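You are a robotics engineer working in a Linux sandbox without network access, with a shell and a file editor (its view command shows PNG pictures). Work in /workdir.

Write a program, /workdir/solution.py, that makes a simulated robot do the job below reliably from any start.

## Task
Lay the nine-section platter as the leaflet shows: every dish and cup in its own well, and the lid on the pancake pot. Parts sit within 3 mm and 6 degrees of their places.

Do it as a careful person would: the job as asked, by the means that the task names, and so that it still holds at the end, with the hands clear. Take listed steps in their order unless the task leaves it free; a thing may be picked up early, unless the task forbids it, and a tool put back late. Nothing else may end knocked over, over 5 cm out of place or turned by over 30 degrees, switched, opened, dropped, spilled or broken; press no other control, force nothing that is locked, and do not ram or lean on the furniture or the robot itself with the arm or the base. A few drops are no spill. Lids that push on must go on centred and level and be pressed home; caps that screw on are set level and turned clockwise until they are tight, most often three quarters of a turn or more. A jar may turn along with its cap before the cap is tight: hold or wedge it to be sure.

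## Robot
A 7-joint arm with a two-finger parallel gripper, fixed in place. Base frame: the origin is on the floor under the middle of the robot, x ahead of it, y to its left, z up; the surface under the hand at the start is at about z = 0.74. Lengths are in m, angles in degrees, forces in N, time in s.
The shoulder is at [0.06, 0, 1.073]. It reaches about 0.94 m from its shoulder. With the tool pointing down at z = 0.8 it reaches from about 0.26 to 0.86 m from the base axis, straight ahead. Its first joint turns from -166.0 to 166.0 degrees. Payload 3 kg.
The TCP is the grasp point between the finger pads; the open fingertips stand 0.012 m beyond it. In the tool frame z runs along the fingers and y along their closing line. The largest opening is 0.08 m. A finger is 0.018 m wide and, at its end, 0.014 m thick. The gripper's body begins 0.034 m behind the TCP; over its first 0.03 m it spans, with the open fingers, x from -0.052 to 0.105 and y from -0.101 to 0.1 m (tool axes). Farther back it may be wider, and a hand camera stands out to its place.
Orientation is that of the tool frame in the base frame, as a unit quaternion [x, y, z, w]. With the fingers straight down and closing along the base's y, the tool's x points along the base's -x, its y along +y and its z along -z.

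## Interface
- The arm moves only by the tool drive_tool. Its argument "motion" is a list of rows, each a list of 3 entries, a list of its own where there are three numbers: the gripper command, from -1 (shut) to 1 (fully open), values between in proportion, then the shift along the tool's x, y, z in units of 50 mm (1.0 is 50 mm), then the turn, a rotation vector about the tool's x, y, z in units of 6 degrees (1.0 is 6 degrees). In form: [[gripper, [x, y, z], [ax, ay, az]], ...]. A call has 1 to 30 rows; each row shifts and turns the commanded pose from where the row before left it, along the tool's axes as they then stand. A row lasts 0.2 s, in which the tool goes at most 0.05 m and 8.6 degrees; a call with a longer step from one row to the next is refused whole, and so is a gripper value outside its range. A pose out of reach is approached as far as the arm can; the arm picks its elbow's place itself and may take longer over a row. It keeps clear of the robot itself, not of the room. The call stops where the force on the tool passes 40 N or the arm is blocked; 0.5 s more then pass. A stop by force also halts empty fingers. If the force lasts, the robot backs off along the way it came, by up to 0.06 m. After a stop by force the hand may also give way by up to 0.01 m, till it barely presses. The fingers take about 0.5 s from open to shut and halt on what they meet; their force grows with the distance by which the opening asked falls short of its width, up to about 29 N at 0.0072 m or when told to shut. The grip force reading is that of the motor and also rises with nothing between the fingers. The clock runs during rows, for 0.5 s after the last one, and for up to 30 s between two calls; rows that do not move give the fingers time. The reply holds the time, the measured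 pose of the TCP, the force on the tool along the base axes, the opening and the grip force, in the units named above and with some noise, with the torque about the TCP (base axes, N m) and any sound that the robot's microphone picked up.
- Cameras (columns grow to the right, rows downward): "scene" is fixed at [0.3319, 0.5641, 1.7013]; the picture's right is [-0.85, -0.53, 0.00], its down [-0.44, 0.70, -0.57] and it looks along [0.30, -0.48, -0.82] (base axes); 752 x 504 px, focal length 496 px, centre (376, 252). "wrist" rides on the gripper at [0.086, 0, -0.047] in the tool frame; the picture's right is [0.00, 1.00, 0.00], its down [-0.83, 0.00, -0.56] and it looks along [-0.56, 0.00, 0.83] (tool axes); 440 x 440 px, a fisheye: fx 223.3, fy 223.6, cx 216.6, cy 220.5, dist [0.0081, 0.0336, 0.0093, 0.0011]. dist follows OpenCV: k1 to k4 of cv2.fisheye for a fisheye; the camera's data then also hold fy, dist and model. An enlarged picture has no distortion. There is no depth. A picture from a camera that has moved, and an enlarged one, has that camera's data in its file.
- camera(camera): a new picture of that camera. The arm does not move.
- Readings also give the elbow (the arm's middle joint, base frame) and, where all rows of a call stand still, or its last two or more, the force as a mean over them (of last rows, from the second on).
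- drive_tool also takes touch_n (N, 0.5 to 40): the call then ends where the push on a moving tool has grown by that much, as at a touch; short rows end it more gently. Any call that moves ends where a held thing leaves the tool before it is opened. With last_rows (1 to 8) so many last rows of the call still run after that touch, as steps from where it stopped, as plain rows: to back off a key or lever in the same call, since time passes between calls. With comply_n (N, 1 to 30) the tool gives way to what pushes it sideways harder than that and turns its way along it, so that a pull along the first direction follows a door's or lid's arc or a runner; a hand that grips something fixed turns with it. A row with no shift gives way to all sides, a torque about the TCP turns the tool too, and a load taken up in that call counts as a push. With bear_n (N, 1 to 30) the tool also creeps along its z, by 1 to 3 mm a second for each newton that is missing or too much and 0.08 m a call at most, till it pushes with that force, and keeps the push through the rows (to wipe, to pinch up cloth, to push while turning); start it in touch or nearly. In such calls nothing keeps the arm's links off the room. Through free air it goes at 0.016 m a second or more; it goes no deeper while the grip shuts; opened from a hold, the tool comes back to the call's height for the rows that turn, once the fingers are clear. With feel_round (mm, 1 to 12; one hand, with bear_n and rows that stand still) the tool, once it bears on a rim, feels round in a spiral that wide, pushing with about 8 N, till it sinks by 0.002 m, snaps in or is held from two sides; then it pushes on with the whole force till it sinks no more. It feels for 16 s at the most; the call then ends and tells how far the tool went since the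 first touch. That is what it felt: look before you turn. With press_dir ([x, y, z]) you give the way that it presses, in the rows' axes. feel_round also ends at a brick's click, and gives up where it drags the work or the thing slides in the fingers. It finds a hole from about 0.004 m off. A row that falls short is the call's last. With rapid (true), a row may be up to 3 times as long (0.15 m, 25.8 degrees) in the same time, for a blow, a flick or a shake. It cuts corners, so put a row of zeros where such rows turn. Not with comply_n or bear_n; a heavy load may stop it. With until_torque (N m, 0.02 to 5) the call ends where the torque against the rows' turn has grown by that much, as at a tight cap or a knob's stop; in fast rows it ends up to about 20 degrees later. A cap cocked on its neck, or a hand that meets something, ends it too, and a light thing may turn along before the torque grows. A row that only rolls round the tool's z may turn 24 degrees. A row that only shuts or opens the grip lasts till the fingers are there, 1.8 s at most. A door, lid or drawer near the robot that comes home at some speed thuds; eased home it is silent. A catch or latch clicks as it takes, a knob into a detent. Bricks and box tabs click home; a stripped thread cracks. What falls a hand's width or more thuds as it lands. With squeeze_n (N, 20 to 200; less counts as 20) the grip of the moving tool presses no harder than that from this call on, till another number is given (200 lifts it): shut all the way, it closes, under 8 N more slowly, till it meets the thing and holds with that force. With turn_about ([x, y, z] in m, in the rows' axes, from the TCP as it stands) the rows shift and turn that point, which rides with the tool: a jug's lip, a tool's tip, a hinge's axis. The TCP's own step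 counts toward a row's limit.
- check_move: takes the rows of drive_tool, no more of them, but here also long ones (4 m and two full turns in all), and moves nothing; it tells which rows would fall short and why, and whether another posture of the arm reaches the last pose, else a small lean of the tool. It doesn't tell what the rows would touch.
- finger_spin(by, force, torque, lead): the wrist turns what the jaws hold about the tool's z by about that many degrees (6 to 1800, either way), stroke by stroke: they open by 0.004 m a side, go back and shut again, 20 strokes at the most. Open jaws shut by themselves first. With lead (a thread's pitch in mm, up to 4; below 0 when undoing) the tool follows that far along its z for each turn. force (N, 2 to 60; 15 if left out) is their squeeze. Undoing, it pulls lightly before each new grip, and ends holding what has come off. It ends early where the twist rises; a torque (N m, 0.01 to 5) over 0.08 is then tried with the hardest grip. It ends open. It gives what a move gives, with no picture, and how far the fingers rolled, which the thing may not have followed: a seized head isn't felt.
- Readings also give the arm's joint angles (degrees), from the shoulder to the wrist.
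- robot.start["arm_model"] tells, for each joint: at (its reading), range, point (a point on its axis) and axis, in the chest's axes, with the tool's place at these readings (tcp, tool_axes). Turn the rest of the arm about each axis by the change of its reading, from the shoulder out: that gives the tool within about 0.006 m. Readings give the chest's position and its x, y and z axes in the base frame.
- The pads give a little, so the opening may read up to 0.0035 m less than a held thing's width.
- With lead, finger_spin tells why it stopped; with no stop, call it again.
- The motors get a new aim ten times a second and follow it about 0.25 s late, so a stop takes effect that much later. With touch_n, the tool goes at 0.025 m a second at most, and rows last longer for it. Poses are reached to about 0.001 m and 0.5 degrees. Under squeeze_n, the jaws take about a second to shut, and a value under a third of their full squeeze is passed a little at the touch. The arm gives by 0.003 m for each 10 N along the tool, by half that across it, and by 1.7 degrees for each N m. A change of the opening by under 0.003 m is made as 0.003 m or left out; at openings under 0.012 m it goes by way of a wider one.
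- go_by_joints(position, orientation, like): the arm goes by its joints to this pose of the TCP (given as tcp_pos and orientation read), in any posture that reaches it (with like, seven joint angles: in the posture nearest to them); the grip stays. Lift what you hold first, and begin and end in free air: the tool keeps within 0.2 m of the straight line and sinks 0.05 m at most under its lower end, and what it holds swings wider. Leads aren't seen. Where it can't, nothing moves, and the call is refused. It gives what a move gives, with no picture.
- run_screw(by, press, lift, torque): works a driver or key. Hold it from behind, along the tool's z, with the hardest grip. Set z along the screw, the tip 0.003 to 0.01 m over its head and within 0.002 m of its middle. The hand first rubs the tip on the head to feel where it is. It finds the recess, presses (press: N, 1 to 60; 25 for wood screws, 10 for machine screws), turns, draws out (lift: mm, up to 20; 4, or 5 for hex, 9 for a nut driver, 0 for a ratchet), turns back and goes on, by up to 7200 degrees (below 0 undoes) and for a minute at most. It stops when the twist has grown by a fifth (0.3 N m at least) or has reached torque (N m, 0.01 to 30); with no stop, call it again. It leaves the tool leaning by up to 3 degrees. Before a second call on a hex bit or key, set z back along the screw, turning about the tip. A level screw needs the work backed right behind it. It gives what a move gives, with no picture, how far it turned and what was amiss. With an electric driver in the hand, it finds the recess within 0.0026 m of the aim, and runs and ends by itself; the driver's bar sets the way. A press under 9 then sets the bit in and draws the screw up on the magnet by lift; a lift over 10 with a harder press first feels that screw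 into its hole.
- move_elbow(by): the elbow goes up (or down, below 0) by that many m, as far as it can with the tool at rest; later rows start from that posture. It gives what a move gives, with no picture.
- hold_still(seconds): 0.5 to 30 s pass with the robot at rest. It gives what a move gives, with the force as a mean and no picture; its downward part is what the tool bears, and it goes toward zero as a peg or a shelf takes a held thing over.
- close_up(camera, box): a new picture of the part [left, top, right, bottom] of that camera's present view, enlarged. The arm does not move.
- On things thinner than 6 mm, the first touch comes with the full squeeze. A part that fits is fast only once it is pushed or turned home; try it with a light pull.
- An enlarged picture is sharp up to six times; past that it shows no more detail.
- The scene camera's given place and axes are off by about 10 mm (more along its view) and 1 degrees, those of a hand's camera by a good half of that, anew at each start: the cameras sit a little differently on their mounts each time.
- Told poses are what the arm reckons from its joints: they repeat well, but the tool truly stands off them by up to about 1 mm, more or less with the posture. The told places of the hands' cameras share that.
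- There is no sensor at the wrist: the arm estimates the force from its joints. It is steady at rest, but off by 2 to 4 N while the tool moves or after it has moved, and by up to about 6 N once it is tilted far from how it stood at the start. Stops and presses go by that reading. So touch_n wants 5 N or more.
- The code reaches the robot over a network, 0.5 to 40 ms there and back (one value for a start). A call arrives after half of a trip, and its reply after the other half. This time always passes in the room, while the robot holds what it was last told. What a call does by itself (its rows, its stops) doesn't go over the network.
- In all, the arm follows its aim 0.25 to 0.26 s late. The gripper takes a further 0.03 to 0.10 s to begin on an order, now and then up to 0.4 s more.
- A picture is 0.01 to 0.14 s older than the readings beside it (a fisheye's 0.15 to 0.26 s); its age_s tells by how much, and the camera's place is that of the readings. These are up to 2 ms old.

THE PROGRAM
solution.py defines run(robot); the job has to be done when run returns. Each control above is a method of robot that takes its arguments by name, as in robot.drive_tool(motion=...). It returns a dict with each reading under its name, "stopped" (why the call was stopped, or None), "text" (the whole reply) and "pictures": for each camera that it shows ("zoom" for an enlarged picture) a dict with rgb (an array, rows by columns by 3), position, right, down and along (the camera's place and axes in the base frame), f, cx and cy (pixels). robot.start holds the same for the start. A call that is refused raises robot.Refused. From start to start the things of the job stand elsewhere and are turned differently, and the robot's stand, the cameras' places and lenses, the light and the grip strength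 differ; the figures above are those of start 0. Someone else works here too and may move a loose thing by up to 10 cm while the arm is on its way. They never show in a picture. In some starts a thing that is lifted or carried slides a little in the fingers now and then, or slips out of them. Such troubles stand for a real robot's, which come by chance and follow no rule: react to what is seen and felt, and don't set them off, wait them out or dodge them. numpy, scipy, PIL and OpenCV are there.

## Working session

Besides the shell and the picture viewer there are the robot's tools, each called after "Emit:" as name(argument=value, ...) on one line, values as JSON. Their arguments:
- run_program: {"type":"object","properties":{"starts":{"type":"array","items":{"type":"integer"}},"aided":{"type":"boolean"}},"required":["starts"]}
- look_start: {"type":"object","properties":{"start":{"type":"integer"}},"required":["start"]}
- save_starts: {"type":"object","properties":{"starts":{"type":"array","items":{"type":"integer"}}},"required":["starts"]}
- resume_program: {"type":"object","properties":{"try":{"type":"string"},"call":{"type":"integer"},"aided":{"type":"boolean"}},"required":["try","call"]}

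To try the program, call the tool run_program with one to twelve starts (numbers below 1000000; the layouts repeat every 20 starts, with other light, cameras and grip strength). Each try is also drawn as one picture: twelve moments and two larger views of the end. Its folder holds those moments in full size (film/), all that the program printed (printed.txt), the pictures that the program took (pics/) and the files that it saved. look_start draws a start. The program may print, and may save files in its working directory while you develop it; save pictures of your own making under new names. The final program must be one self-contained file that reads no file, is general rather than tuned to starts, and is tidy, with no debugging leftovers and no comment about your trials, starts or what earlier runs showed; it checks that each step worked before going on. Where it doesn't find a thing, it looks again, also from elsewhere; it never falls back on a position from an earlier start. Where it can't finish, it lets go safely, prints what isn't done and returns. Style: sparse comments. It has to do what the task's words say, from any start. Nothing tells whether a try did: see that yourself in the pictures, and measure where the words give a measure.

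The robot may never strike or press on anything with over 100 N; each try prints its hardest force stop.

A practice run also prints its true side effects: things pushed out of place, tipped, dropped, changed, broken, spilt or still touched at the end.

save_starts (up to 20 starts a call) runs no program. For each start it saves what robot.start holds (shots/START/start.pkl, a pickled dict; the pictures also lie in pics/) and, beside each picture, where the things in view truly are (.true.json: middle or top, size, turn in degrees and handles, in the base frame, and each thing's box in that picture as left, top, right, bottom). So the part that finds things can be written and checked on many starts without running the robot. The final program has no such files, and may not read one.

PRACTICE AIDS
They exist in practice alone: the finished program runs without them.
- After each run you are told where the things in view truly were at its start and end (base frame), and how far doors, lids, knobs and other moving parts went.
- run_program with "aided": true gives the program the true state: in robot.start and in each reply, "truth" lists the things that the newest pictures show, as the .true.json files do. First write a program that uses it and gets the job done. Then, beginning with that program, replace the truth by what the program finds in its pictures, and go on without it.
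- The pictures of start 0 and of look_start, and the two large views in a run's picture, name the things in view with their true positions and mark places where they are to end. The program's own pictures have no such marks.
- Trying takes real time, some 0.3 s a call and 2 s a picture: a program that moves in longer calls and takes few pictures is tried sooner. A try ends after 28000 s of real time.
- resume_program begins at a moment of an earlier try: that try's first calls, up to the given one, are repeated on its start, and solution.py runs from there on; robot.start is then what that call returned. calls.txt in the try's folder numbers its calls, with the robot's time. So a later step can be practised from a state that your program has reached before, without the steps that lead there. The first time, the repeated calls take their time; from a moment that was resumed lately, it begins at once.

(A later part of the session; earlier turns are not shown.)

View /workdir/dev/o.png

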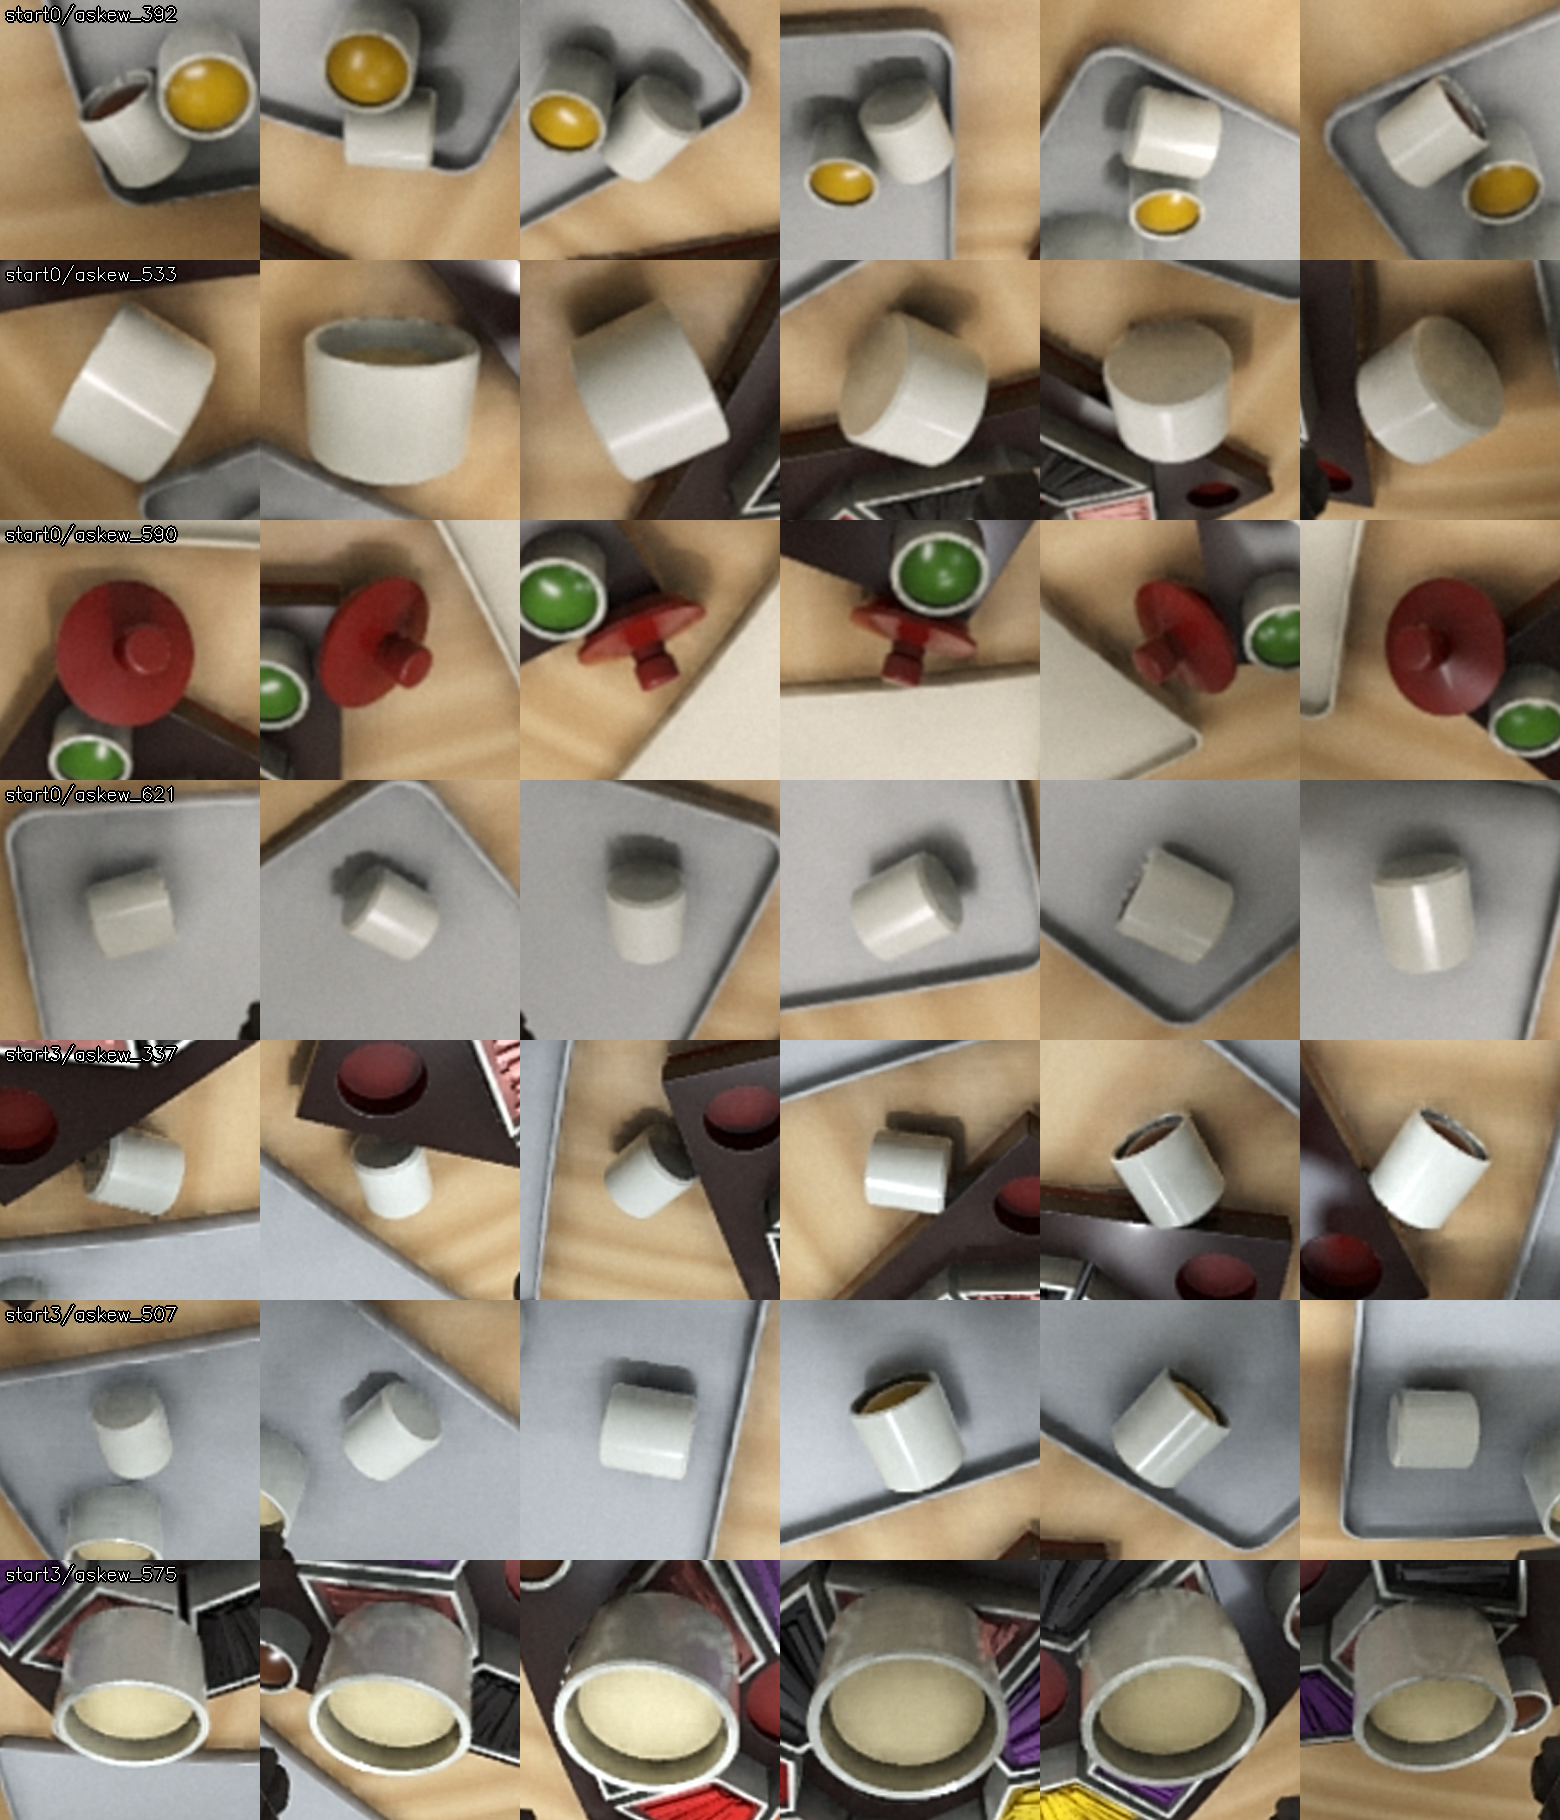

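```bash
cd /workdir; ls; wc -l src/*; cat mk.sh; cat src/a_geometry.py src/b_vision.py
```

```text
dev
mk.sh
pics
runs
shots
solution.py
src
src_v1
start0
tools_mont.py
  245 src/a_geometry.py
  224 src/b_vision.py
  178 src/c_arm.py
  242 src/d_scene.py
  509 src/e_job.py
 1398 total
#!/bin/bash
cd /workdir
if [ "$1" = final ]; then cat src/[a-y]_*.py > solution.py; else cat src/[a-y]_*.py dev/hook.py > solution.py; fi
if [ "$1" = drop ]; then echo "_DROP = lambda p: ${2:-1}; _CAP = ${3:-1100}" >> solution.py; fi
python3 -c "import ast;ast.parse(open('solution.py').read())" && wc solution.py
"""Lays the nine-section platter: eight dishes, four cups, the pancake pot and its lid."""
import contextlib
import functools
import itertools
from collections import namedtuple

import cv2
import numpy as np
from scipy.ndimage import gaussian_filter1d
from scipy.spatial.transform import Rotation

TABLE = 0.74
TRAY_FLOOR = TABLE + 0.004
WELL_FLOOR, LID_SEAT = 0.010, 0.033
DISH_RING, CUP_RING = 0.0747, 0.1402
CAMERA_OFFSET = 0.086
UP = np.array([0.0, 0.0, 1.0])


# Poses are 4 x 4 matrices; angles are in degrees.

def pose(at=(0, 0, 0), turn=(0, 0, 0)):
    m = np.eye(4)
    m[:3, :3] = Rotation.from_rotvec(turn, degrees=True).as_matrix()
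    m[:3, 3] = at
    return m


def flat(x, y, z, yaw=0.0):
    return pose((x, y, z), (0, 0, yaw))


def inverse(m):
    return np.linalg.inv(m)


def apply(m, points):
    return np.asarray(points) @ m[:3, :3].T + m[:3, 3]


def turn_of(m):
    return Rotation.from_matrix(m[:3, :3]).as_rotvec(degrees=True)


def yaw_of(m):
    return np.degrees(np.arctan2(m[1, 0], m[0, 0]))


def tilt_of(m):
    return np.degrees(np.arccos(np.clip(m[2, 2], -1, 1)))


def shifted(m, by):
    return pose(by) @ m


def at_height(m, z):
    return shifted(m, (0, 0, z - m[2, 3]))


def levelled(m, z=None):
    return flat(m[0, 3], m[1, 3], m[2, 3] if z is None else z, yaw_of(m))


def apart(a, b):
    return np.linalg.norm(a[:2, 3] - b[:2, 3])


def wrap(angle, period=360.0):
    return (angle + period / 2) % period - period / 2


def heading(angle):
    return np.array([np.cos(np.radians(angle)), np.sin(np.radians(angle)), 0.0])


def leaning(tilt, toward):
    return pose(turn=tilt * heading(toward + 90))


def polygon(apothem, sides, centre=(0, 0)):
    angles = (np.arange(sides) + 0.5) * 2 * np.pi / sides
    return np.c_[np.cos(angles), np.sin(angles)] * apothem / np.cos(np.pi / sides) + centre


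def rectangle(x, y):
    return np.array([(x, y), (-x, y), (-x, -y), (x, -y)])


def trapezoid(half_depth, half_width):
    flare = half_depth * np.tan(np.pi / 8)
    return np.array([(half_depth, -half_width - flare), (half_depth, half_width + flare),
                     (-half_depth, half_width - flare), (-half_depth, flare - half_width)])


class Prism:
    """A convex outline drawn up from one height to another."""

    def __init__(self, outline, low, high):
        sides = np.roll(outline, -1, 0) - outline
        out = np.c_[sides[:, 1], -sides[:, 0]] / np.linalg.norm(sides, axis=1)[:, None]
        self.outline = outline
        self.normals = np.vstack([np.c_[out, np.zeros(len(out))], UP, -UP])
        self.offsets = np.r_[(out * outline).sum(1), high, -low]
        self.corners = np.vstack([np.c_[outline, np.full(len(outline), z)] for z in (low, high)])

    def distance(self, where, points):
        return (apply(inverse(where), points) @ self.normals.T - self.offsets).max(-1)

    def hides(self, where, eye, points, margin):
        local = inverse(where)
        eye = apply(local, eye)
        slope = (apply(local, points) - eye) @ self.normals.T
        with np.errstate(divide="ignore", invalid="ignore"):
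            t = (self.offsets + margin - self.normals @ eye) / slope
        return np.where(slope < 0, t, 0).max(1).clip(0) < np.where(slope >= 0, t, 1).min(1).clip(None, 1)


def gap(first, second):
    """The room between two placed prisms."""
    return max((apply(inverse(here) @ there, other.corners) @ body.normals.T - body.offsets).min(0).max()
               for (body, here), (other, there) in ((first, second), (second, first)))


# An edge is sought in one colour channel, as a rise (+1) or a fall (-1) going outward; 0 is any change.
WHITE, WARM, RED = range(3)
ALWAYS, WALL_HIDDEN, WALL_SEEN = range(3)
EDGE = np.dtype([("at", float, 3), ("along", float, 3), ("out", float, 3), ("wall", float, 3),
                 ("channel", int), ("sign", int), ("when", int), ("key", bool)])


def edges(outline, z, channel, sign, spacing, when=ALWAYS, hollow=False, key=False, ends=0.002):
    parts = []
    for a, b in zip(outline, np.roll(outline, -1, 0)):
        length = np.linalg.norm(b - a)
        count = max(1, round((length - 2 * ends) / spacing))
        steps = ends + (np.arange(count) + 0.5) / count * (length - 2 * ends)
        part = np.zeros(count, EDGE)
        part["along"] = np.r_[b - a, 0] / length
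        part["at"] = np.r_[a, z] + steps[:, None] * part["along"]
        part["out"] = np.cross(part["along"], UP)
        part["wall"] = -part["out"] if hollow else part["out"]
        part["channel"], part["sign"], part["when"], part["key"] = channel, sign, when, key
        parts.append(part)
    return np.concatenate(parts)


def circle(radius, z, channel, sign, count=48, centre=(0, 0), **options):
    return edges(polygon(radius, count, centre), z, channel, sign, 1.0, ends=0.0, **options)


def upright(at, out, low, high, wall=None):
    heights = np.arange(low, high, 0.002)
    line = np.zeros(len(heights), EDGE)
    line["at"], line["along"], line["out"] = np.r_[at[:2], 0] + heights[:, None] * UP, UP, out
    if wall is not None:
        line["wall"], line["when"] = wall, WALL_SEEN
    return line


def placed(lines, where):
    lines = lines.copy()
    lines["at"] = apply(where, lines["at"])
    for direction in ("along", "out", "wall"):
        lines[direction] = lines[direction] @ where[:3, :3].T
    return lines


def patch(outline, z, scales=(0.25, 0.45, 0.65)):
    points = edges(outline, z, WHITE, 0, 0.006, ends=0.0)["at"]
    return np.vstack([points * (s, s, 1) for s in scales])


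class Shape:
    """A thing's model, with the origin in the middle of its foot."""

    def __init__(self, outline, height, period, standing, held=None, width=0.0, depth=0.0, filling=None):
        self.body = Prism(outline, 0.0, height)
        self.radius = np.linalg.norm(outline, axis=1).max()
        self.height, self.period = height, period
        self.edges = np.concatenate(standing)
        self.rim, self.brim = self.edges[self.edges["key"]], self.edges[~self.edges["key"]]
        self.brim["key"] = True
        self.top = pose(height * UP)
        self.held_edges = np.concatenate(held or standing)
        self.held_edges["key"] = True
        self.width, self.depth, self.filling = width, depth, filling

    def settled(self, where, floor):
        """The nearest pose in which it lies on one of its faces."""
        normals = self.body.normals @ where[:3, :3].T
        lowest = normals[normals[:, 2].argmin()]
        turn = np.cross(UP, lowest) / np.sinc(np.arccos(min(1.0, -lowest[2])) / np.pi)
        mouth = (where @ self.top)[:3, 3]
        where = pose(mouth, np.degrees(turn)) @ shifted(where, -mouth)
        return shifted(where, (floor - apply(where, self.body.corners)[:, 2].min()) * UP)


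def dish():
    outside, inside = trapezoid(0.02755, 0.0281), trapezoid(0.02505, 0.0255)
    mouth = edges(inside, 0.0304, WHITE, 1, 0.0025, key=True)
    corners = [upright((x, y), (np.sign(x), 0, 0), 0.005, 0.029, heading(112.5 * np.sign(y))) for x, y in outside]
    return Shape(outside, 0.030, 360, [mouth, edges(outside, 0.030, WHITE, -1, 0.0025)],
                 [mouth, edges(outside, 0.030, WHITE, 0, 0.0025, WALL_HIDDEN),
                  edges(outside, 0.0027, WHITE, 0, 0.0025, WALL_SEEN), *corners], 0.055, 0.0145, patch(inside, 0.027))


def vessel(outer, inner, height, level, depth):
    mouth = circle(inner, height - 0.0003, WHITE, 1, key=True)
    tangents = [heading(-90 + side * np.degrees(np.arccos(outer / CAMERA_OFFSET))) for side in (-1, 1)]
    flanks = [upright(outer * out, out, 0.004, height - 0.003) for out in tangents]
    return Shape(polygon(outer, 16), height, 0, [mouth, circle(outer, height - 0.0005, WHITE, -1)],
                 [mouth, circle(outer - 0.0003, height + 0.0001, WHITE, 0, when=WALL_HIDDEN),
                  circle(outer, 0.0022, WHITE, 0, when=WALL_SEEN), *flanks],
                 2 * outer, depth, patch(polygon(inner, 16), level))


def lid():
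    upper = circle(0.029, 0.0105, RED, -1, 64, when=WALL_HIDDEN, key=True)
    lower = circle(0.029, 0.0071, RED, -1, 64, when=WALL_SEEN, key=True)
    brim = circle(0.0288, 0.0100, RED, -1, 64)
    return Shape(polygon(0.029, 16), 0.031, 0, [upper, lower],
                 [brim[brim["at"][:, 1] < 0], circle(0.029, 0.0071, WHITE, 0, 64, when=WALL_SEEN),
                  circle(0.0084, 0.0307, RED, -1, 32, when=WALL_HIDDEN)],
                 0.0175, 0.014, patch(polygon(0.029, 16), 0.012, (0.55, 0.7, 0.85)))


def platter():
    seen = dict(when=WALL_HIDDEN, key=True)
    return Shape(rectangle(0.128, 0.128), 0.023, 90, [
        edges(rectangle(0.128, 0.128), 0.0225, WARM, 1, 0.005, ends=0.004, **seen),
        edges(polygon(0.1040, 8), 0.0225, WARM, -1, 0.005, hollow=True, ends=0.005, **seen),
        edges(polygon(0.0457, 8), 0.0167, WARM, 1, 0.005, ends=0.004, **seen),
        circle(0.0303, 0.0167, WARM, -1, 32, hollow=True, **seen),
        *[circle(0.0182, 0.0225, WARM, -1, 24, CUP_RING * heading(a)[:2], hollow=True, **seen)
          for a in (45, 135, 225, 315)]])


DISH, LID, PLATTER = dish(), lid(), platter()
CUP = vessel(0.0170, 0.0147, 0.034, 0.031, 0.018)
POT = vessel(0.0290, 0.0257, 0.040, 0.032, 0.013)
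TRAY = Shape(rectangle(0.155, 0.125), 0.014, 180,
             [edges(rectangle(0.155, 0.125), 0.013, WARM, 1, 0.006, key=True, ends=0.025)])
TRAY_RIMS = [Prism(rectangle(*size) + side * np.array(middle), 0.0, 0.013) for side in (-1, 1)
             for size, middle in (((0.002, 0.125), (0.153, 0)), ((0.155, 0.002), (0, 0.123)))]


HAND = Prism(rectangle(0.033, 0.102), -0.12, -0.033)
FINGER = Prism(rectangle(0.010, 0.015), -0.034, 0.012)


class View:
    """A wrist picture, with the hand's pose and opening as they were read beside it."""

    def __init__(self, picture, tool, opening, mount):
        self.lens, self.tool, self.mount = picture, tool, mount
        self.told = np.eye(4)
        axes = np.c_[picture["right"], picture["down"], picture["along"]]
        self.told[:3, :3], self.told[:3, 3] = Rotation.from_matrix(axes).as_matrix(), picture["position"]
        self.rgb = picture["rgb"].astype(np.float32)
        r, g, b = cv2.split(self.rgb)
        self.channels = cv2.merge([self.rgb.min(2), r - b, r - 1.3 * g, self.rgb.mean(2)])
        self.hand = [(HAND, tool)] + [(FINGER, tool @ pose((0, s * (opening / 2 + 0.016), 0))) for s in (-1, 1)]

    @property
    def camera(self):
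        return self.told @ self.mount

    def project(self, points, camera=None):
        local = apply(inverse(self.camera if camera is None else camera), points)
        radius = np.hypot(local[..., 0], local[..., 1]) + 1e-12
        angle = np.arctan2(radius, local[..., 2])
        lens = self.lens
        if "dist" in lens:
            scale = angle * np.polyval([*lens["dist"][::-1], 1.0], angle ** 2) / radius
        else:
            scale = 1 / np.maximum(local[..., 2], 1e-6)
        return local[..., :2] * scale[..., None] * (lens["f"], lens.get("fy", lens["f"])) \
            + (lens["cx"] - 0.5, lens["cy"] - 0.5)

    def inside(self, pixels):
        height, width = self.rgb.shape[:2]
        off = np.abs(pixels - (width / 2, height / 2))
        inside = (off < (width / 2 - 5, height / 2 - 5)).all(-1)
        return inside & (np.linalg.norm(off, axis=-1) < 0.53 * width) if "dist" in self.lens else inside

    def sees(self, points, blockers=()):
        seen = self.inside(self.project(points))
        eye = self.camera[:3, 3]
        for body, where in self.hand:
            seen &= ~body.hides(where, eye, points, 0.0)
        for body, where in blockers:
            below = points[:, 2] < apply(where, body.corners)[:, 2].max() - 0.0015
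            seen &= ~(below & body.hides(where, eye, points, 0.002))
        return seen

    def shows(self, shape, where, blockers):
        sight = (self.camera - where @ shape.top)[:3, 3]
        return sight @ where[:3, 2] > 0.4 * np.linalg.norm(sight) \
            and self.sees(apply(where, shape.rim["at"]), blockers).mean() > 0.6

    def sample(self, image, pixels):
        pixels = np.clip(pixels, -10, 2000).astype(np.float32)
        return cv2.remap(image, pixels[..., 0], pixels[..., 1], cv2.INTER_LINEAR, borderMode=cv2.BORDER_REPLICATE)

    def visible_edges(self, lines, where, blockers):
        points = apply(where, lines["at"])
        sight = self.camera[:3, 3] - points
        fronting = (lines["wall"] @ where[:3, :3].T * sight).sum(1) > 0
        shown = (lines["when"] == ALWAYS) | ((lines["when"] == WALL_SEEN) == fronting)
        shown &= sight @ where[:3, 2] > 0.2 * np.linalg.norm(sight, axis=1)
        return lines[shown & self.sees(points, blockers)]

    def trace(self, lines, where, reach):
        """Looks across each model edge for the picture's edge: its pixel, normal, offset and weight."""
        pixels = self.project(apply(where, lines["at"]))
        along = self.project(apply(where, lines["at"] + 1e-4 * lines["along"])) - pixels
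        along /= np.linalg.norm(along, axis=1)[:, None] + 1e-12
        normal = along[:, ::-1] * (-1, 1)
        outward = self.project(apply(where, lines["at"] + 1e-4 * lines["out"])) - pixels
        normal *= np.where((normal * outward).sum(1) < 0, -1, 1)[:, None]
        steps = np.arange(-reach - 2.5, reach + 2.6, 0.5)
        across = pixels[:, None] + normal[:, None] * steps[:, None]
        profile = sum(self.sample(self.channels, across + k * along[:, None]) for k in (-1.5, 0, 1.5)) / 3
        rows = np.arange(len(lines))
        slope = 2 * gaussian_filter1d(profile[rows, :, lines["channel"]], 1.4, axis=1, order=1)
        slope = np.where(lines["sign"][:, None] == 0, np.abs(slope), slope * lines["sign"][:, None])
        peaks = (slope[:, 1:-1] >= slope[:, :-2]) & (slope[:, 1:-1] > slope[:, 2:]) & (np.abs(steps[1:-1]) <= reach)
        merit = np.where(peaks, slope[:, 1:-1] * np.exp(-0.5 * (steps[1:-1] / reach) ** 2), 0)
        best = merit.argmax(1) + 1
        before, peak, after = (slope[rows, best + k] for k in (-1, 0, 1))
        offset = steps[best] + np.clip(0.25 * (before - after) / np.minimum(before - 2 * peak + after, -1e-6), -.5, .5)
        contrast = np.where(merit.max(1) > 0, peak, 0) / (profile[rows, best, 3] + 40)
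        weight = np.where(contrast > 0.012, contrast ** 2 / (contrast ** 2 + 0.04 ** 2), 0)
        return pixels + normal * offset[:, None], normal, offset, weight

    def support(self, lines, where, blockers=()):
        """How many of the model's key edge points are in sight, and how many of them lie on an edge."""
        lines = self.visible_edges(lines[lines["key"]], where, blockers)
        if not len(lines):
            return 0, 0.0
        _, _, offset, weight = self.trace(lines, where, 2.5)
        return len(lines), float((np.minimum(1.0, 2 * weight) * np.exp(-(offset / 1.2) ** 4)).sum())


def agreement(views, lines, where, blockers=()):
    counts = np.sum([view.support(lines, where, blockers) for view in views], axis=0)
    return counts[1] / max(counts[0], min(40, 0.6 * lines["key"].sum()))


def evidence(views, lines, where, blockers):
    in_sight, on_edge = np.sum([view.support(lines, where, blockers) for view in views], axis=0)
    return on_edge - 0.5 * in_sight


def fit(views, lines, guess, freedom, reaches, blockers=(), pivot=np.eye(4), mount_freedom=None):
    """Moves a model onto the pictures' edges.

    freedom holds the expected shifts and turns along the axes of guess @ pivot. With mount_freedom
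    the camera's mount is fitted too, and changed in place.
    """
    spread = np.r_[freedom, [] if mount_freedom is None else mount_freedom]
    x = np.zeros(len(spread))
    mount = views[0].mount.copy()

    def model(x):
        x = x * spread
        where = guess @ pivot @ pose(x[:3], x[3:6]) @ inverse(pivot)
        return where, mount @ pose(x[6:9], x[9:]) if len(x) > 6 else mount

    for reach in reaches:
        where = model(x)[0]
        found = []
        for view in views:
            seen = view.visible_edges(lines, where, blockers)
            if len(seen):
                found.append((view, seen["at"], *view.trace(seen, where, reach)))
        if not found:
            break

        def misfit(x):
            where, mount = model(x)
            return np.concatenate([((view.project(apply(where, at), view.told @ mount) - pixel) * normal).sum(1)
                                   for view, at, pixel, normal, _, _ in found])

        error = misfit(x)
        weight = np.concatenate([f[-1] for f in found])
        slopes = np.stack([(misfit(x + 1e-3 * e) - error) / 1e-3 for e in np.eye(len(x))], 1)
        step = np.zeros(len(x))
        for scale in (1.0, 0.6, 0.35, 0.25, 0.25, 0.25):
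            w = weight / (1 + ((error + slopes @ step) / (scale * reach)) ** 2)
            step = -np.linalg.solve(slopes.T @ (slopes * w[:, None]) + np.eye(len(x)), slopes.T @ (w * error) + x)
        x = x + step
        if mount_freedom is not None:
            views[0].mount[:] = model(x)[1]
    return model(x)[0]


def ground_map(centre, steps, z):
    return np.stack(np.broadcast_arrays(centre[0] + steps[None], centre[1] + steps[:, None], z), -1)


def candidates(view, shape, lines, foot_z, centre, radius, count):
    """The best places for a level shape within radius of centre, from a map of the picture seen from above."""
    top = lines["at"][:, 2].max()
    cell = 0.003 if shape.radius > 0.1 else 0.0015
    half = int(shape.radius / cell) + 2
    steps = np.arange(-int(radius / cell) - half, int(radius / cell) + half + 1) * cell
    ground = ground_map(centre, steps, foot_z + top)
    pixels = view.project(ground)
    image = cv2.GaussianBlur(view.sample(view.channels, pixels), (0, 0), 0.9)
    gx, gy = (cv2.Sobel(image[..., lines["channel"][0]], cv2.CV_32F, *d, scale=1 / 8) for d in ((1, 0), (0, 1)))
    scale = view.inside(pixels) / (np.hypot(gx, gy) + 0.025 * (image[..., 3] + 40))
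    gx, gy = (gx * scale).astype(np.float32), (gy * scale).astype(np.float32)
    best, best_yaw = np.full(gx.shape, -1.0), np.zeros(gx.shape)
    for yaw in np.arange(0, shape.period or 1, 1.5 if shape.radius > 0.1 else 5.0):
        turn = flat(0, 0, 0, yaw)
        columns, rows = np.round(apply(turn, lines["at"])[:, :2] / cell + half).astype(int).T
        kernel = np.zeros((2 * half + 1, 2 * half + 1, 2), np.float32)
        np.add.at(kernel, (rows, columns), apply(turn, lines["out"])[:, :2] * lines["sign"][:, None] / len(lines))
        score = cv2.filter2D(gx, -1, kernel[..., 0].copy()) + cv2.filter2D(gy, -1, kernel[..., 1].copy())
        best_yaw[score > best] = yaw
        best = np.maximum(best, score)
    best[np.hypot(steps[None], steps[:, None]) > radius] = -1
    places = []
    for _ in range(count):
        row, column = np.unravel_index(best.argmax(), best.shape)
        if best[row, column] < 0.2:
            break
        places.append(flat(*ground[row, column, :2], foot_z, best_yaw[row, column]))
        best[np.hypot(steps[None] - steps[column], steps[:, None] - steps[row]) < 0.4 * shape.radius] = -1
    return places


def blotches(view, shape, centre, radius, z):
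    """Patches of about a filling's size within a brighter ring: where their rays meet height z, and their colours."""
    cell = 0.001
    ground = ground_map(centre, np.arange(-radius, radius, cell), z)
    pixels = view.project(ground)
    rgb = cv2.GaussianBlur(view.sample(view.rgb, pixels), (0, 0), 0.7)
    white = np.where(view.inside(pixels), rgb.min(2), 0)
    full = cv2.contourArea((shape.body.outline / cell).astype(np.float32))
    for level in np.geomspace(20, 240, 24):
        count, labels, stats, middles = cv2.connectedComponentsWithStats(np.uint8(white < level), connectivity=4)
        for label in range(1, count):
            area = stats[label, cv2.CC_STAT_AREA]
            if 0.12 * full < area < 1.6 * full and stats[label, 2:4].max() < 3.5 * shape.radius / cell:
                mask = np.uint8(labels == label)
                ring = cv2.dilate(mask, np.ones((7, 7), np.uint8)) > mask
                column, row = np.round(middles[label]).astype(int)
                yield ground[row, column], np.median(rgb[mask > 0], axis=0) / (1 + np.percentile(rgb[ring], 70, axis=0))


def colour(view, shape, where, blockers=()):
    """The filling's colour as a share of the white rim's; the lid has none and goes by its own green."""
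    medians = []
    for points in (shape.filling, shape.rim["at"] + 0.0012 * shape.rim["out"]):
        points = apply(where, points)
        points = points[view.sees(points, blockers)]
        if len(points) < 8:
            return None
        medians.append(np.median(view.sample(view.rgb, view.project(points)[None])[0], axis=0))
    return medians[0] / (1 + (medians[0][1] if shape is LID else medians[1]))


def unlikeness(first, second):
    """How far two colours differ, with little weight on brightness."""
    change = np.log(np.add(first, 0.3) / np.add(second, 0.3))
    return np.linalg.norm(change - 0.65 * change.mean())
```

```bash
cd /workdir; cat src/c_arm.py src/d_scene.py
```

```text
SHOULDER = np.array([0.06, 0.0, 1.073])
FINGERTIP, PALM, WRIST = 0.012, -0.034, 0.207
SQUEEZE = 0.004
TOUCH = 6.0
ROW_SHIFT, ROW_TURN = 0.05, 6.0


def down(yaw, at=(0, 0, 0)):
    """The hand pointing down, with its camera looking toward yaw."""
    return flat(*at, yaw) @ pose(turn=(0, 180, 0))


def backed(tool, by):
    return tool @ pose((0, 0, -by))


def facing(tool):
    return np.degrees(np.arctan2(-tool[1, 0], -tool[0, 0]))


def slant(tool):
    return 180 - tilt_of(tool)


def forearm(tool):
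    """About how the forearm stands at this pose: its bearing and its angle from straight down."""
    x, y = backed(tool, WRIST)[:2, 3] - SHOULDER[:2]
    return np.degrees(np.arctan2(y, x)), 95 * np.hypot(x, y) - 10


def twist(tool):
    """About what the last joint reads at this pose."""
    bearing, slope = forearm(tool)
    x, y, _ = leaning(180 - slope, bearing)[:3, 2] @ tool[:3, :3]
    return wrap(np.degrees(np.arctan2(y, -x)) + 45) - 45


def strain(tool):
    """How many degrees the wrist is beyond its easy range, in its twist and toward being straight."""
    bearing, slope = forearm(tool)
    outward = np.degrees(np.arctan2(tool[:3, 2] @ heading(bearing), -tool[2, 2]))
    return max(0.0, abs(twist(tool) + 45) + 0.4 * slant(tool) - 150) + 5 * max(0.0, outward + 14 - slope)


def overreach(tool):
    """How far the wrist is beyond its easy reach from the shoulder."""
    wrist = backed(tool, WRIST)[:3, 3] - SHOULDER
    along = wrist @ tool[:3, 2]
    return np.hypot(along, np.linalg.norm(wrist - along * tool[:3, 2]) - 0.088) - 0.703


def out_of_reach(where, margin):
    return overreach(down(0, where[:3, 3] + 0.03 * UP)) > -margin


def within_reach(tool):
    inward = (SHOULDER - tool[:3, 3]) * (1, 1, 0)
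    return shifted(tool, inward / np.linalg.norm(inward) * max(0.0, overreach(tool) + 0.02))


@functools.lru_cache
def hand_points(opening):
    """Points on the fingers, and round the hand's body, camera and wrist, in the tool frame."""
    profile = [(0, 0.012), (0.007, 0.012), (0.0145, 0.012), (0, 0.003), (0.0145, 0.003), (0.0145, -0.006),
               (0.02, -0.014), (0.026, -0.022), (0.032, -0.030)]
    fingers = [(x, side * (opening / 2 + y), z) for side in (-1, 1) for x in (-0.01, 0, 0.01) for y, z in profile]
    body = itertools.product(np.linspace(-0.052, 0.033, 5), np.linspace(-0.101, 0.101, 11), [PALM])
    camera = itertools.product(np.linspace(0.05, 0.105, 4), (-0.03, 0, 0.03), [PALM])
    behind = itertools.product((-0.065, 0.11), (-0.03, 0.03), [-0.07])
    wrist = [0.08 * heading(angle) - (WRIST + 0.04) * UP for angle in range(0, 360, 45)]
    return np.array([*fingers, *body, *camera, *behind, *wrist])


class Arm:
    """Drives the tool along straight lines and keeps track of its commanded pose."""

    def __init__(self, robot):
        self.robot = robot
        self.grip = 1.0
        self.mount = np.eye(4)
        self.note(robot.start)
        self.aim = self.rest = self.tool

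    def note(self, reply):
        self.tool = pose(reply["tcp_pos"], Rotation.from_quat(reply["orientation"]).as_rotvec(degrees=True))
        self.opening, self.stopped = reply["width"], reply["stopped"]

    def look(self):
        return View(self.robot.camera(camera="wrist")["pictures"]["wrist"], self.tool, self.opening, self.mount)

    def line(self, start, goal, speed, unwind):
        yaws = facing(start), facing(goal)
        turn = wrap(yaws[1] - yaws[0])
        if unwind:
            turn += 360 * round((twist(start) - twist(goal) - turn) / 360)
        leans = [turn_of(inverse(down(yaw)) @ m) for yaw, m in zip(yaws, (start, goal))]
        shift = goal[:3, 3] - start[:3, 3]
        needed = max(np.linalg.norm(shift) / (0.2 * speed), np.hypot(turn, np.linalg.norm(leans[1] - leans[0])) / 7.5)
        if needed < 1:
            paces = np.ones(1)
        else:
            paces = np.r_[0.3, 0.7, np.ones(max(0, int(np.ceil(needed - 2)))), 0.7, 0.3]
        return [down(yaws[0] + t * turn, start[:3, 3] + t * shift) @ pose(turn=leans[0] + t * (leans[1] - leans[0]))
                for t in np.cumsum(paces) / paces.sum()]

    def move(self, *goals, speed=0.1, unwind=False, **options):
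        """Goes through the goals; False where the move was stopped or fell short."""
        path = [self.aim]
        for goal in goals:
            path += self.line(path[-1], goal, speed, unwind and abs(wrap(facing(goal) - facing(path[-1]))) > 5)
        path += [path[-1]] * 2
        for first in range(0, len(path) - 1, 30):
            part = path[first:first + 31]
            steps = [inverse(a) @ b for a, b in zip(part, part[1:])]
            rows = [[self.grip, (s[:3, 3] / ROW_SHIFT).tolist(), (turn_of(s) / ROW_TURN).tolist()] for s in steps]
            self.note(self.robot.drive_tool(motion=rows, **options))
            self.aim = part[-1]
            if self.stopped or self.distance(self.aim) > 0.006:
                self.resume(part)
                return False
        drift = inverse(self.aim) @ self.tool
        self.aim = self.aim @ pose(0.6 * drift[:3, 3], 0.6 * turn_of(drift))
        return True

    def feel(self, goal, beyond=0.0, force=TOUCH):
        """Goes gently to the goal, or that far below it; False where it meets something twice before the goal."""
        for _ in range(4):
            before = self.tool
            self.move(shifted(goal, -beyond * UP), touch_n=force)
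            if self.distance(goal) < 0.003 or beyond and self.tool[2, 3] < goal[2, 3] + 0.003:
                return True
            if self.distance(before) < 0.003:
                break
        return False

    def distance(self, goal):
        error = inverse(goal) @ self.tool
        return np.linalg.norm(error[:3, 3]) + 0.001 * np.linalg.norm(turn_of(error))

    def resume(self, path):
        steps = [(a, inverse(a) @ b) for a, b in zip(path, path[1:])]
        nearest = min((a @ pose(t * s[:3, 3], t * turn_of(s)) for a, s in steps for t in np.linspace(0, 1, 41)),
                      key=self.distance)
        self.aim = nearest if self.distance(nearest) < 0.003 else self.tool.copy()

    def travel(self, goal, height, speed):
        """Rises to height, crosses over and comes down to the goal."""
        ends = [at_height(m, height) for m in (self.aim, goal) if m[2, 3] < height - 0.005]
        return self.move(*ends, goal, speed=speed, unwind=True)

    def unwind(self):
        """Takes the posture of the start again."""
        start = self.robot.start
        with contextlib.suppress(self.robot.Refused):
            self.note(self.robot.go_by_joints(position=start["tcp_pos"], orientation=start["orientation"],
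                                              like=start["joint angles"]))
            self.aim = self.tool

    def set_opening(self, opening):
        self.grip = float(np.clip(opening / 0.04 - 1, -1, 1))

    def jaws(self, opening):
        self.set_opening(opening)
        self.note(self.robot.drive_tool(motion=[[self.grip, [0, 0, 0], [0, 0, 0]]] * 2))

    def pinch(self, width):
        """Closes gently on a thing of about that width; False where there is none."""
        for opening in (width - SQUEEZE, width - 2 * SQUEEZE):
            self.jaws(opening)
            if self.opening > opening + 0.002:
                return self.opening < width + 0.005
        return False

    @property
    def holding(self):
        return self.opening > (self.grip + 1) * 0.04 + 0.0012


class Thing:
    """where is its last known pose; it belongs at place on its base."""

    def __init__(self, name, shape, base=None, place=None, tint=None):
        self.name, self.shape, self.base, self.place, self.tint = name, shape, base, place, tint
        self.where = None
        self.seen = self.laid = False
        self.missed = []

    @property
    def solid(self):
        return self.shape.body, self.where

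    @property
    def top(self):
        return apply(self.where, self.shape.body.corners)[:, 2].max()

    @property
    def target(self):
        return self.base.where @ self.place

    def in_place(self):
        error = inverse(self.target) @ self.where
        turned = self.shape.period and abs(yaw_of(error)) > 5
        return self.seen and np.linalg.norm(error[:3, 3]) < 0.003 and tilt_of(error) < 3 and not turned


def leaflet(platter):
    """The leaflet's parts in the order of its steps; the top of its plan lies along the platter's x."""
    def part(name, shape, ring, angle, tint):
        return Thing(name, shape, platter, flat(0, 0, WELL_FLOOR, angle) @ pose((ring, 0, 0)), tint)

    pot = part("pancake pot", POT, 0.0, 0, (0.98, 0.91, 0.75))
    return [part("cucumber dish", DISH, DISH_RING, 45, (0.46, 0.75, 0.29)),
            part("carrot dish", DISH, DISH_RING, 0, (0.90, 0.46, 0.19)),
            part("egg yolk dish", DISH, DISH_RING, 135, (0.98, 0.84, 0.21)),
            part("beef dish", DISH, DISH_RING, 90, (0.45, 0.28, 0.23)),
            part("shrimp dish", DISH, DISH_RING, -135, (1.01, 0.74, 0.72)),
            part("cabbage dish", DISH, DISH_RING, 180, (0.41, 0.23, 0.48)),
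            part("pepper dish", DISH, DISH_RING, -45, (0.81, 0.23, 0.22)),
            part("mushroom dish", DISH, DISH_RING, -90, (0.23, 0.22, 0.22)),
            part("bean paste cup", CUP, CUP_RING, -135, (0.41, 0.25, 0.17)),
            part("pesto cup", CUP, CUP_RING, 135, (0.37, 0.58, 0.24)),
            part("chilli paste cup", CUP, CUP_RING, 45, (0.77, 0.19, 0.18)),
            part("mustard cup", CUP, CUP_RING, -45, (1.03, 0.84, 0.19)),
            pot,
            Thing("lid", LID, pot, pose((0, 0, LID_SEAT)), (2.4, 1.0, 0.95))]


def likeliest(things, tint):
    return None if tint is None else min(things, key=lambda thing: unlikeness(tint, thing.tint))


class Scene:
    """What stands where, as the pictures have shown it."""

    def __init__(self):
        self.platter = Thing("platter", PLATTER)
        self.parts = leaflet(self.platter)
        self.trays = []
        self.load = None

    def standing(self, but=None):
        return [part for part in self.parts if part.where is not None and part not in (but, self.load)]

    def blockers(self, but=None):
        return [part.solid for part in self.standing(but)]

    def neighbours(self, thing):
        return [part for part in self.standing(thing) if not part.laid and apart(part.where, thing.where) < 0.125]

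    def tray_under(self, where):
        point = np.r_[where[:2, 3], TRAY_FLOOR]
        return next((tray for tray in self.trays if TRAY.body.distance(tray.where, point) < 0), None)

    def riders(self, tray):
        return [part for part in self.standing() if self.tray_under(part.where) is tray]

    def floor(self, thing, where):
        """The height at which the thing would stand there."""
        if thing.shape is TRAY:
            return TABLE
        if thing.base.seen and apart(thing.target, where) < 0.008:
            return thing.target[2, 3]
        if PLATTER.body.distance(self.platter.where, np.r_[where[:2, 3], TRAY_FLOOR]) < 0:
            return TABLE + PLATTER.height
        return TRAY_FLOOR if self.tray_under(where) else TABLE

    def stands_level(self, view, thing):
        return thing.seen and tilt_of(thing.where) < 2 and agreement([view], thing.shape.edges, thing.where) > 0.9 \
            and abs(thing.where[2, 3] - self.floor(thing, thing.where)) < 0.002

    def is_possible(self, part, where):
        """Whether the part could rest there: on or against something, and not in the table, platter or a laid part."""
        points = apply(where, part.shape.body.corners)
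        core = (points + points.mean(0)) / 2
        fixed = [self.platter.solid] + [other.solid for other in self.standing(part) if other.laid]
        near = [gap((part.shape.body, where), solid) for solid in self.solids(part)]
        return TABLE - 0.005 < points[:, 2].min() and min(*near, points[:, 2].min() - TRAY_FLOOR) < 0.006 \
            and min(body.distance(there, core).min() for body, there in fixed) > -0.008

    def recognises(self, views, thing, where, blockers):
        stayed = thing.seen and apart(thing.where, where) < 0.006
        if agreement(views, thing.shape.edges, where, blockers) < (0.72 if stayed else 0.8):
            return False
        if stayed or thing.tint is None:
            return True
        clearest = max(views, key=lambda view: evidence([view], thing.shape.edges, where, blockers))
        tint = colour(clearest, thing.shape, where, blockers)
        alike = [part for part in self.parts if part.shape is thing.shape]
        return likeliest(alike, tint) is thing and unlikeness(tint, thing.tint) < 0.35 and self.is_possible(thing, where)

    def measure(self, views, thing, guess):
        """Fits the thing near guess, flat on its floor if that agrees with the pictures; None if it isn't there."""
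        shape, blockers = thing.shape, self.blockers(thing)

        def loosely(start, shift=0.008, turn=10, reaches=(7, 5, 4, 3, 2, 2)):
            return fit(views, shape.edges, start, [shift] * 3 + [turn] * 3, reaches, blockers, shape.top)

        def score(where):
            return agreement(views, shape.edges, where, blockers)

        start = shape.settled(guess, self.floor(thing, guess))
        best = fit(views, shape.edges, start, (0.005, 0.005, 1e-4, 0.01, 0.01, 5), (6, 4, 3, 2, 2), blockers,
                   inverse(start) @ pose((start @ shape.top)[:3, 3]))
        if shape is not TRAY and score(best) < 0.94:
            sight = (views[0].camera - guess @ shape.top)[:3, 3]
            options = [(best, 0.06), (loosely(guess, 0.0005, 0.5, (2, 2)), 0.03), (loosely(best), 0.0)] + \
                [(loosely(shifted(guess, nearer * sight)), 0.0) for nearer in (0.0, 0.1, 0.2)]
            best, _ = max(options, key=lambda option: score(option[0]) + option[1])
        return best if self.recognises(views, thing, best, blockers) else None

    def detect(self, view, things, centre, radius, floor=TRAY_FLOOR):
        """Looks for the missing ones of these things, standing round centre."""
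        for shape in dict.fromkeys(thing.shape for thing in things):
            wanted = [thing for thing in things if thing.shape is shape and not thing.seen]
            for guess in candidates(view, shape, shape.rim, floor, centre, radius, 10) if wanted else ():
                tint = None if shape is TRAY else colour(view, shape, guess)
                thing = wanted[0] if tint is None else likeliest(wanted, tint)
                if thing.seen or tint is not None and unlikeness(tint, thing.tint) > 0.6:
                    continue
                where = self.measure([view], thing, guess)
                if where is not None:
                    thing.where, thing.seen = where, True

    def leads(self, views, part, centre, radius):
        """Where the pictures show patches of the part's filling, the likeliest first."""
        found = [(unlikeness(tint, part.tint), view, point) for view in views
                 for point, tint in blotches(view, part.shape, centre, radius, TRAY_FLOOR + 0.025)]
        leads = []
        for doubt, view, point in sorted(found, key=lambda lead: lead[0]):
            if doubt < 0.4 and not any(view is other and np.linalg.norm(point - near) < 0.012 for other, near in leads):
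                leads.append((view, point))
        return leads

    def guesses(self, views, part, centre, radius):
        """Poses in which the part's mouth fits a lead, out of all attitudes."""
        shape, blockers = part.shape, self.blockers(part)
        attitudes = [leaning(tilt, toward) @ flat(0, 0, 0, yaw) for tilt, step in ((0, 360), (30, 60), (60, 36), (90, 30))
                     for toward in range(0, 360, step) for yaw in range(0, shape.period or 1, 30)]
        for view, point in self.leads(views, part, centre, radius)[:10]:
            starts = [pose(point) @ attitude @ inverse(shape.top) for attitude in attitudes]
            fits = [fit([view], shape.rim[::2], start, [0.01] * 3 + [20] * 3, (9, 6, 4, 3), (), shape.top)
                    for start in starts if view.shows(shape, start, ())]
            yield sorted(fits, key=lambda where: -evidence([view], shape.edges, where, blockers))[:6]

    def detect_askew(self, views, part, centre, radius):
        """Looks for a part that may lean or lie; two of the pictures must show its mouth."""
        lines, blockers = part.shape.edges, self.blockers(part)
        batches = itertools.chain([[part.where]] if part.seen else [], self.guesses(views, part, centre, radius))
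        part.seen, found = False, []
        for batch in batches:
            for where in (self.measure(views, part, guess) for guess in batch):
                if where is not None and sum(agreement([view], lines, where, blockers) > 0.6 for view in views) > 1:
                    found.append(where)
            if any(agreement(views, lines, where, blockers) > 0.92 for where in found):
                break
        if found:
            part.where, part.seen = max(found, key=lambda where: evidence(views, lines, where, blockers)), True

    def detect_overturned(self, views, part, centre, radius):
        """Looks for the part's plain white foot."""
        shape, blockers = part.shape, self.blockers(part)
        for view, floor in itertools.product(views, (TRAY_FLOOR, 0.77)) if len(shape.brim) else ():
            for guess in candidates(view, shape, shape.brim, floor, centre, radius, 6):
                where = fit(views, shape.brim, guess, [0.008] * 3 + [5] * 3, (6, 4, 3, 2, 2), blockers, shape.top)
                tint = colour(view, shape, where, blockers)
                if tint is not None and unlikeness(tint, 1.0) < 0.07 and self.is_possible(part, where) \
                        and agreement(views, shape.brim, where, blockers) > 0.8:
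                    part.where, part.seen = where @ shape.top @ pose(turn=(180, 0, 0)), True
                    return

    def observe(self, views, things):
        """Measures again those of the things that are in sight, and looks round for any that are gone."""
        for thing in things:
            showing = [view for view in views if view.shows(thing.shape, thing.where, self.blockers(thing))]
            if showing:
                where = self.measure(showing, thing, thing.where)
                if where is None:
                    thing.seen = thing.laid = False
                    self.detect(showing[-1], [thing], thing.where[:2, 3], 0.13)
                else:
                    thing.where, thing.seen = where, True

    def follow_platter(self, view, guess=None, blockers=()):
        """Measures the platter again, by its own edges and the rims of the laid parts, which ride on it."""
        guess = levelled(self.platter.where if guess is None else guess, TABLE)
        local = inverse(self.platter.where)
        laid = [part for part in self.parts if part.laid]
        lines = np.concatenate([PLATTER.edges, *[placed(part.shape.rim[::2], local @ part.where) for part in laid]])
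        blockers = [*blockers, *[(part.shape.body, guess @ local @ part.where) if part.laid else part.solid
                                 for part in self.standing()]]
        where = fit([view], lines, guess, (0.002, 0.002, 0.001, 0.2, 0.2, 0.7), (6, 4, 3, 2, 2), blockers)
        if agreement([view], lines, where, blockers) < 0.55:
            return False
        for thing in [self.platter, *laid]:
            thing.where = where @ local @ thing.where
        return True

    def solids(self, but):
        return [self.platter.solid, *self.blockers(but), *[(rim, tray.where) for tray in self.trays for rim in TRAY_RIMS]]

    def room(self, points, but=None):
        """How far each point is from the things on the table."""
        return np.min([body.distance(where, points) for body, where in self.solids(but)], axis=0)

    def overhang(self, points):
        """How far the points stand out past the platter and trays, toward the leaflet and the walls."""
        homes = [self.platter.solid, *[(TRAY.body, tray.place) for tray in self.trays]]
        corners = np.vstack([apply(where, body.corners) for body, where in homes])
        return points - np.clip(points, (0.0, corners[:, 1].min(), 0.0), (*corners[:, :2].max(0), np.inf))

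    def free_spot(self, near):
        """A bare place within easy reach, best on a tray."""
        spots = ground_map((0.54, 0.0), np.arange(-0.5, 0.51, 0.02), TRAY_FLOOR + 0.002).reshape(-1, 3)
        spots = spots[(spots[:, 0] > 0.35) & (np.abs(np.hypot(*spots[:, :2].T) - 0.57) < 0.15)]
        outside = sum(np.abs(self.overhang(spots + (0.1, side, 0))).sum(1) for side in (-0.1, 0.1))
        bare = np.array([self.tray_under(pose(spot)) is None for spot in spots])
        cost = 100 * (outside - np.minimum(self.room(spots), 0.09)) + 3 * np.linalg.norm(spots - near, axis=1) + bare
        return spots[cost.argmin()]
```

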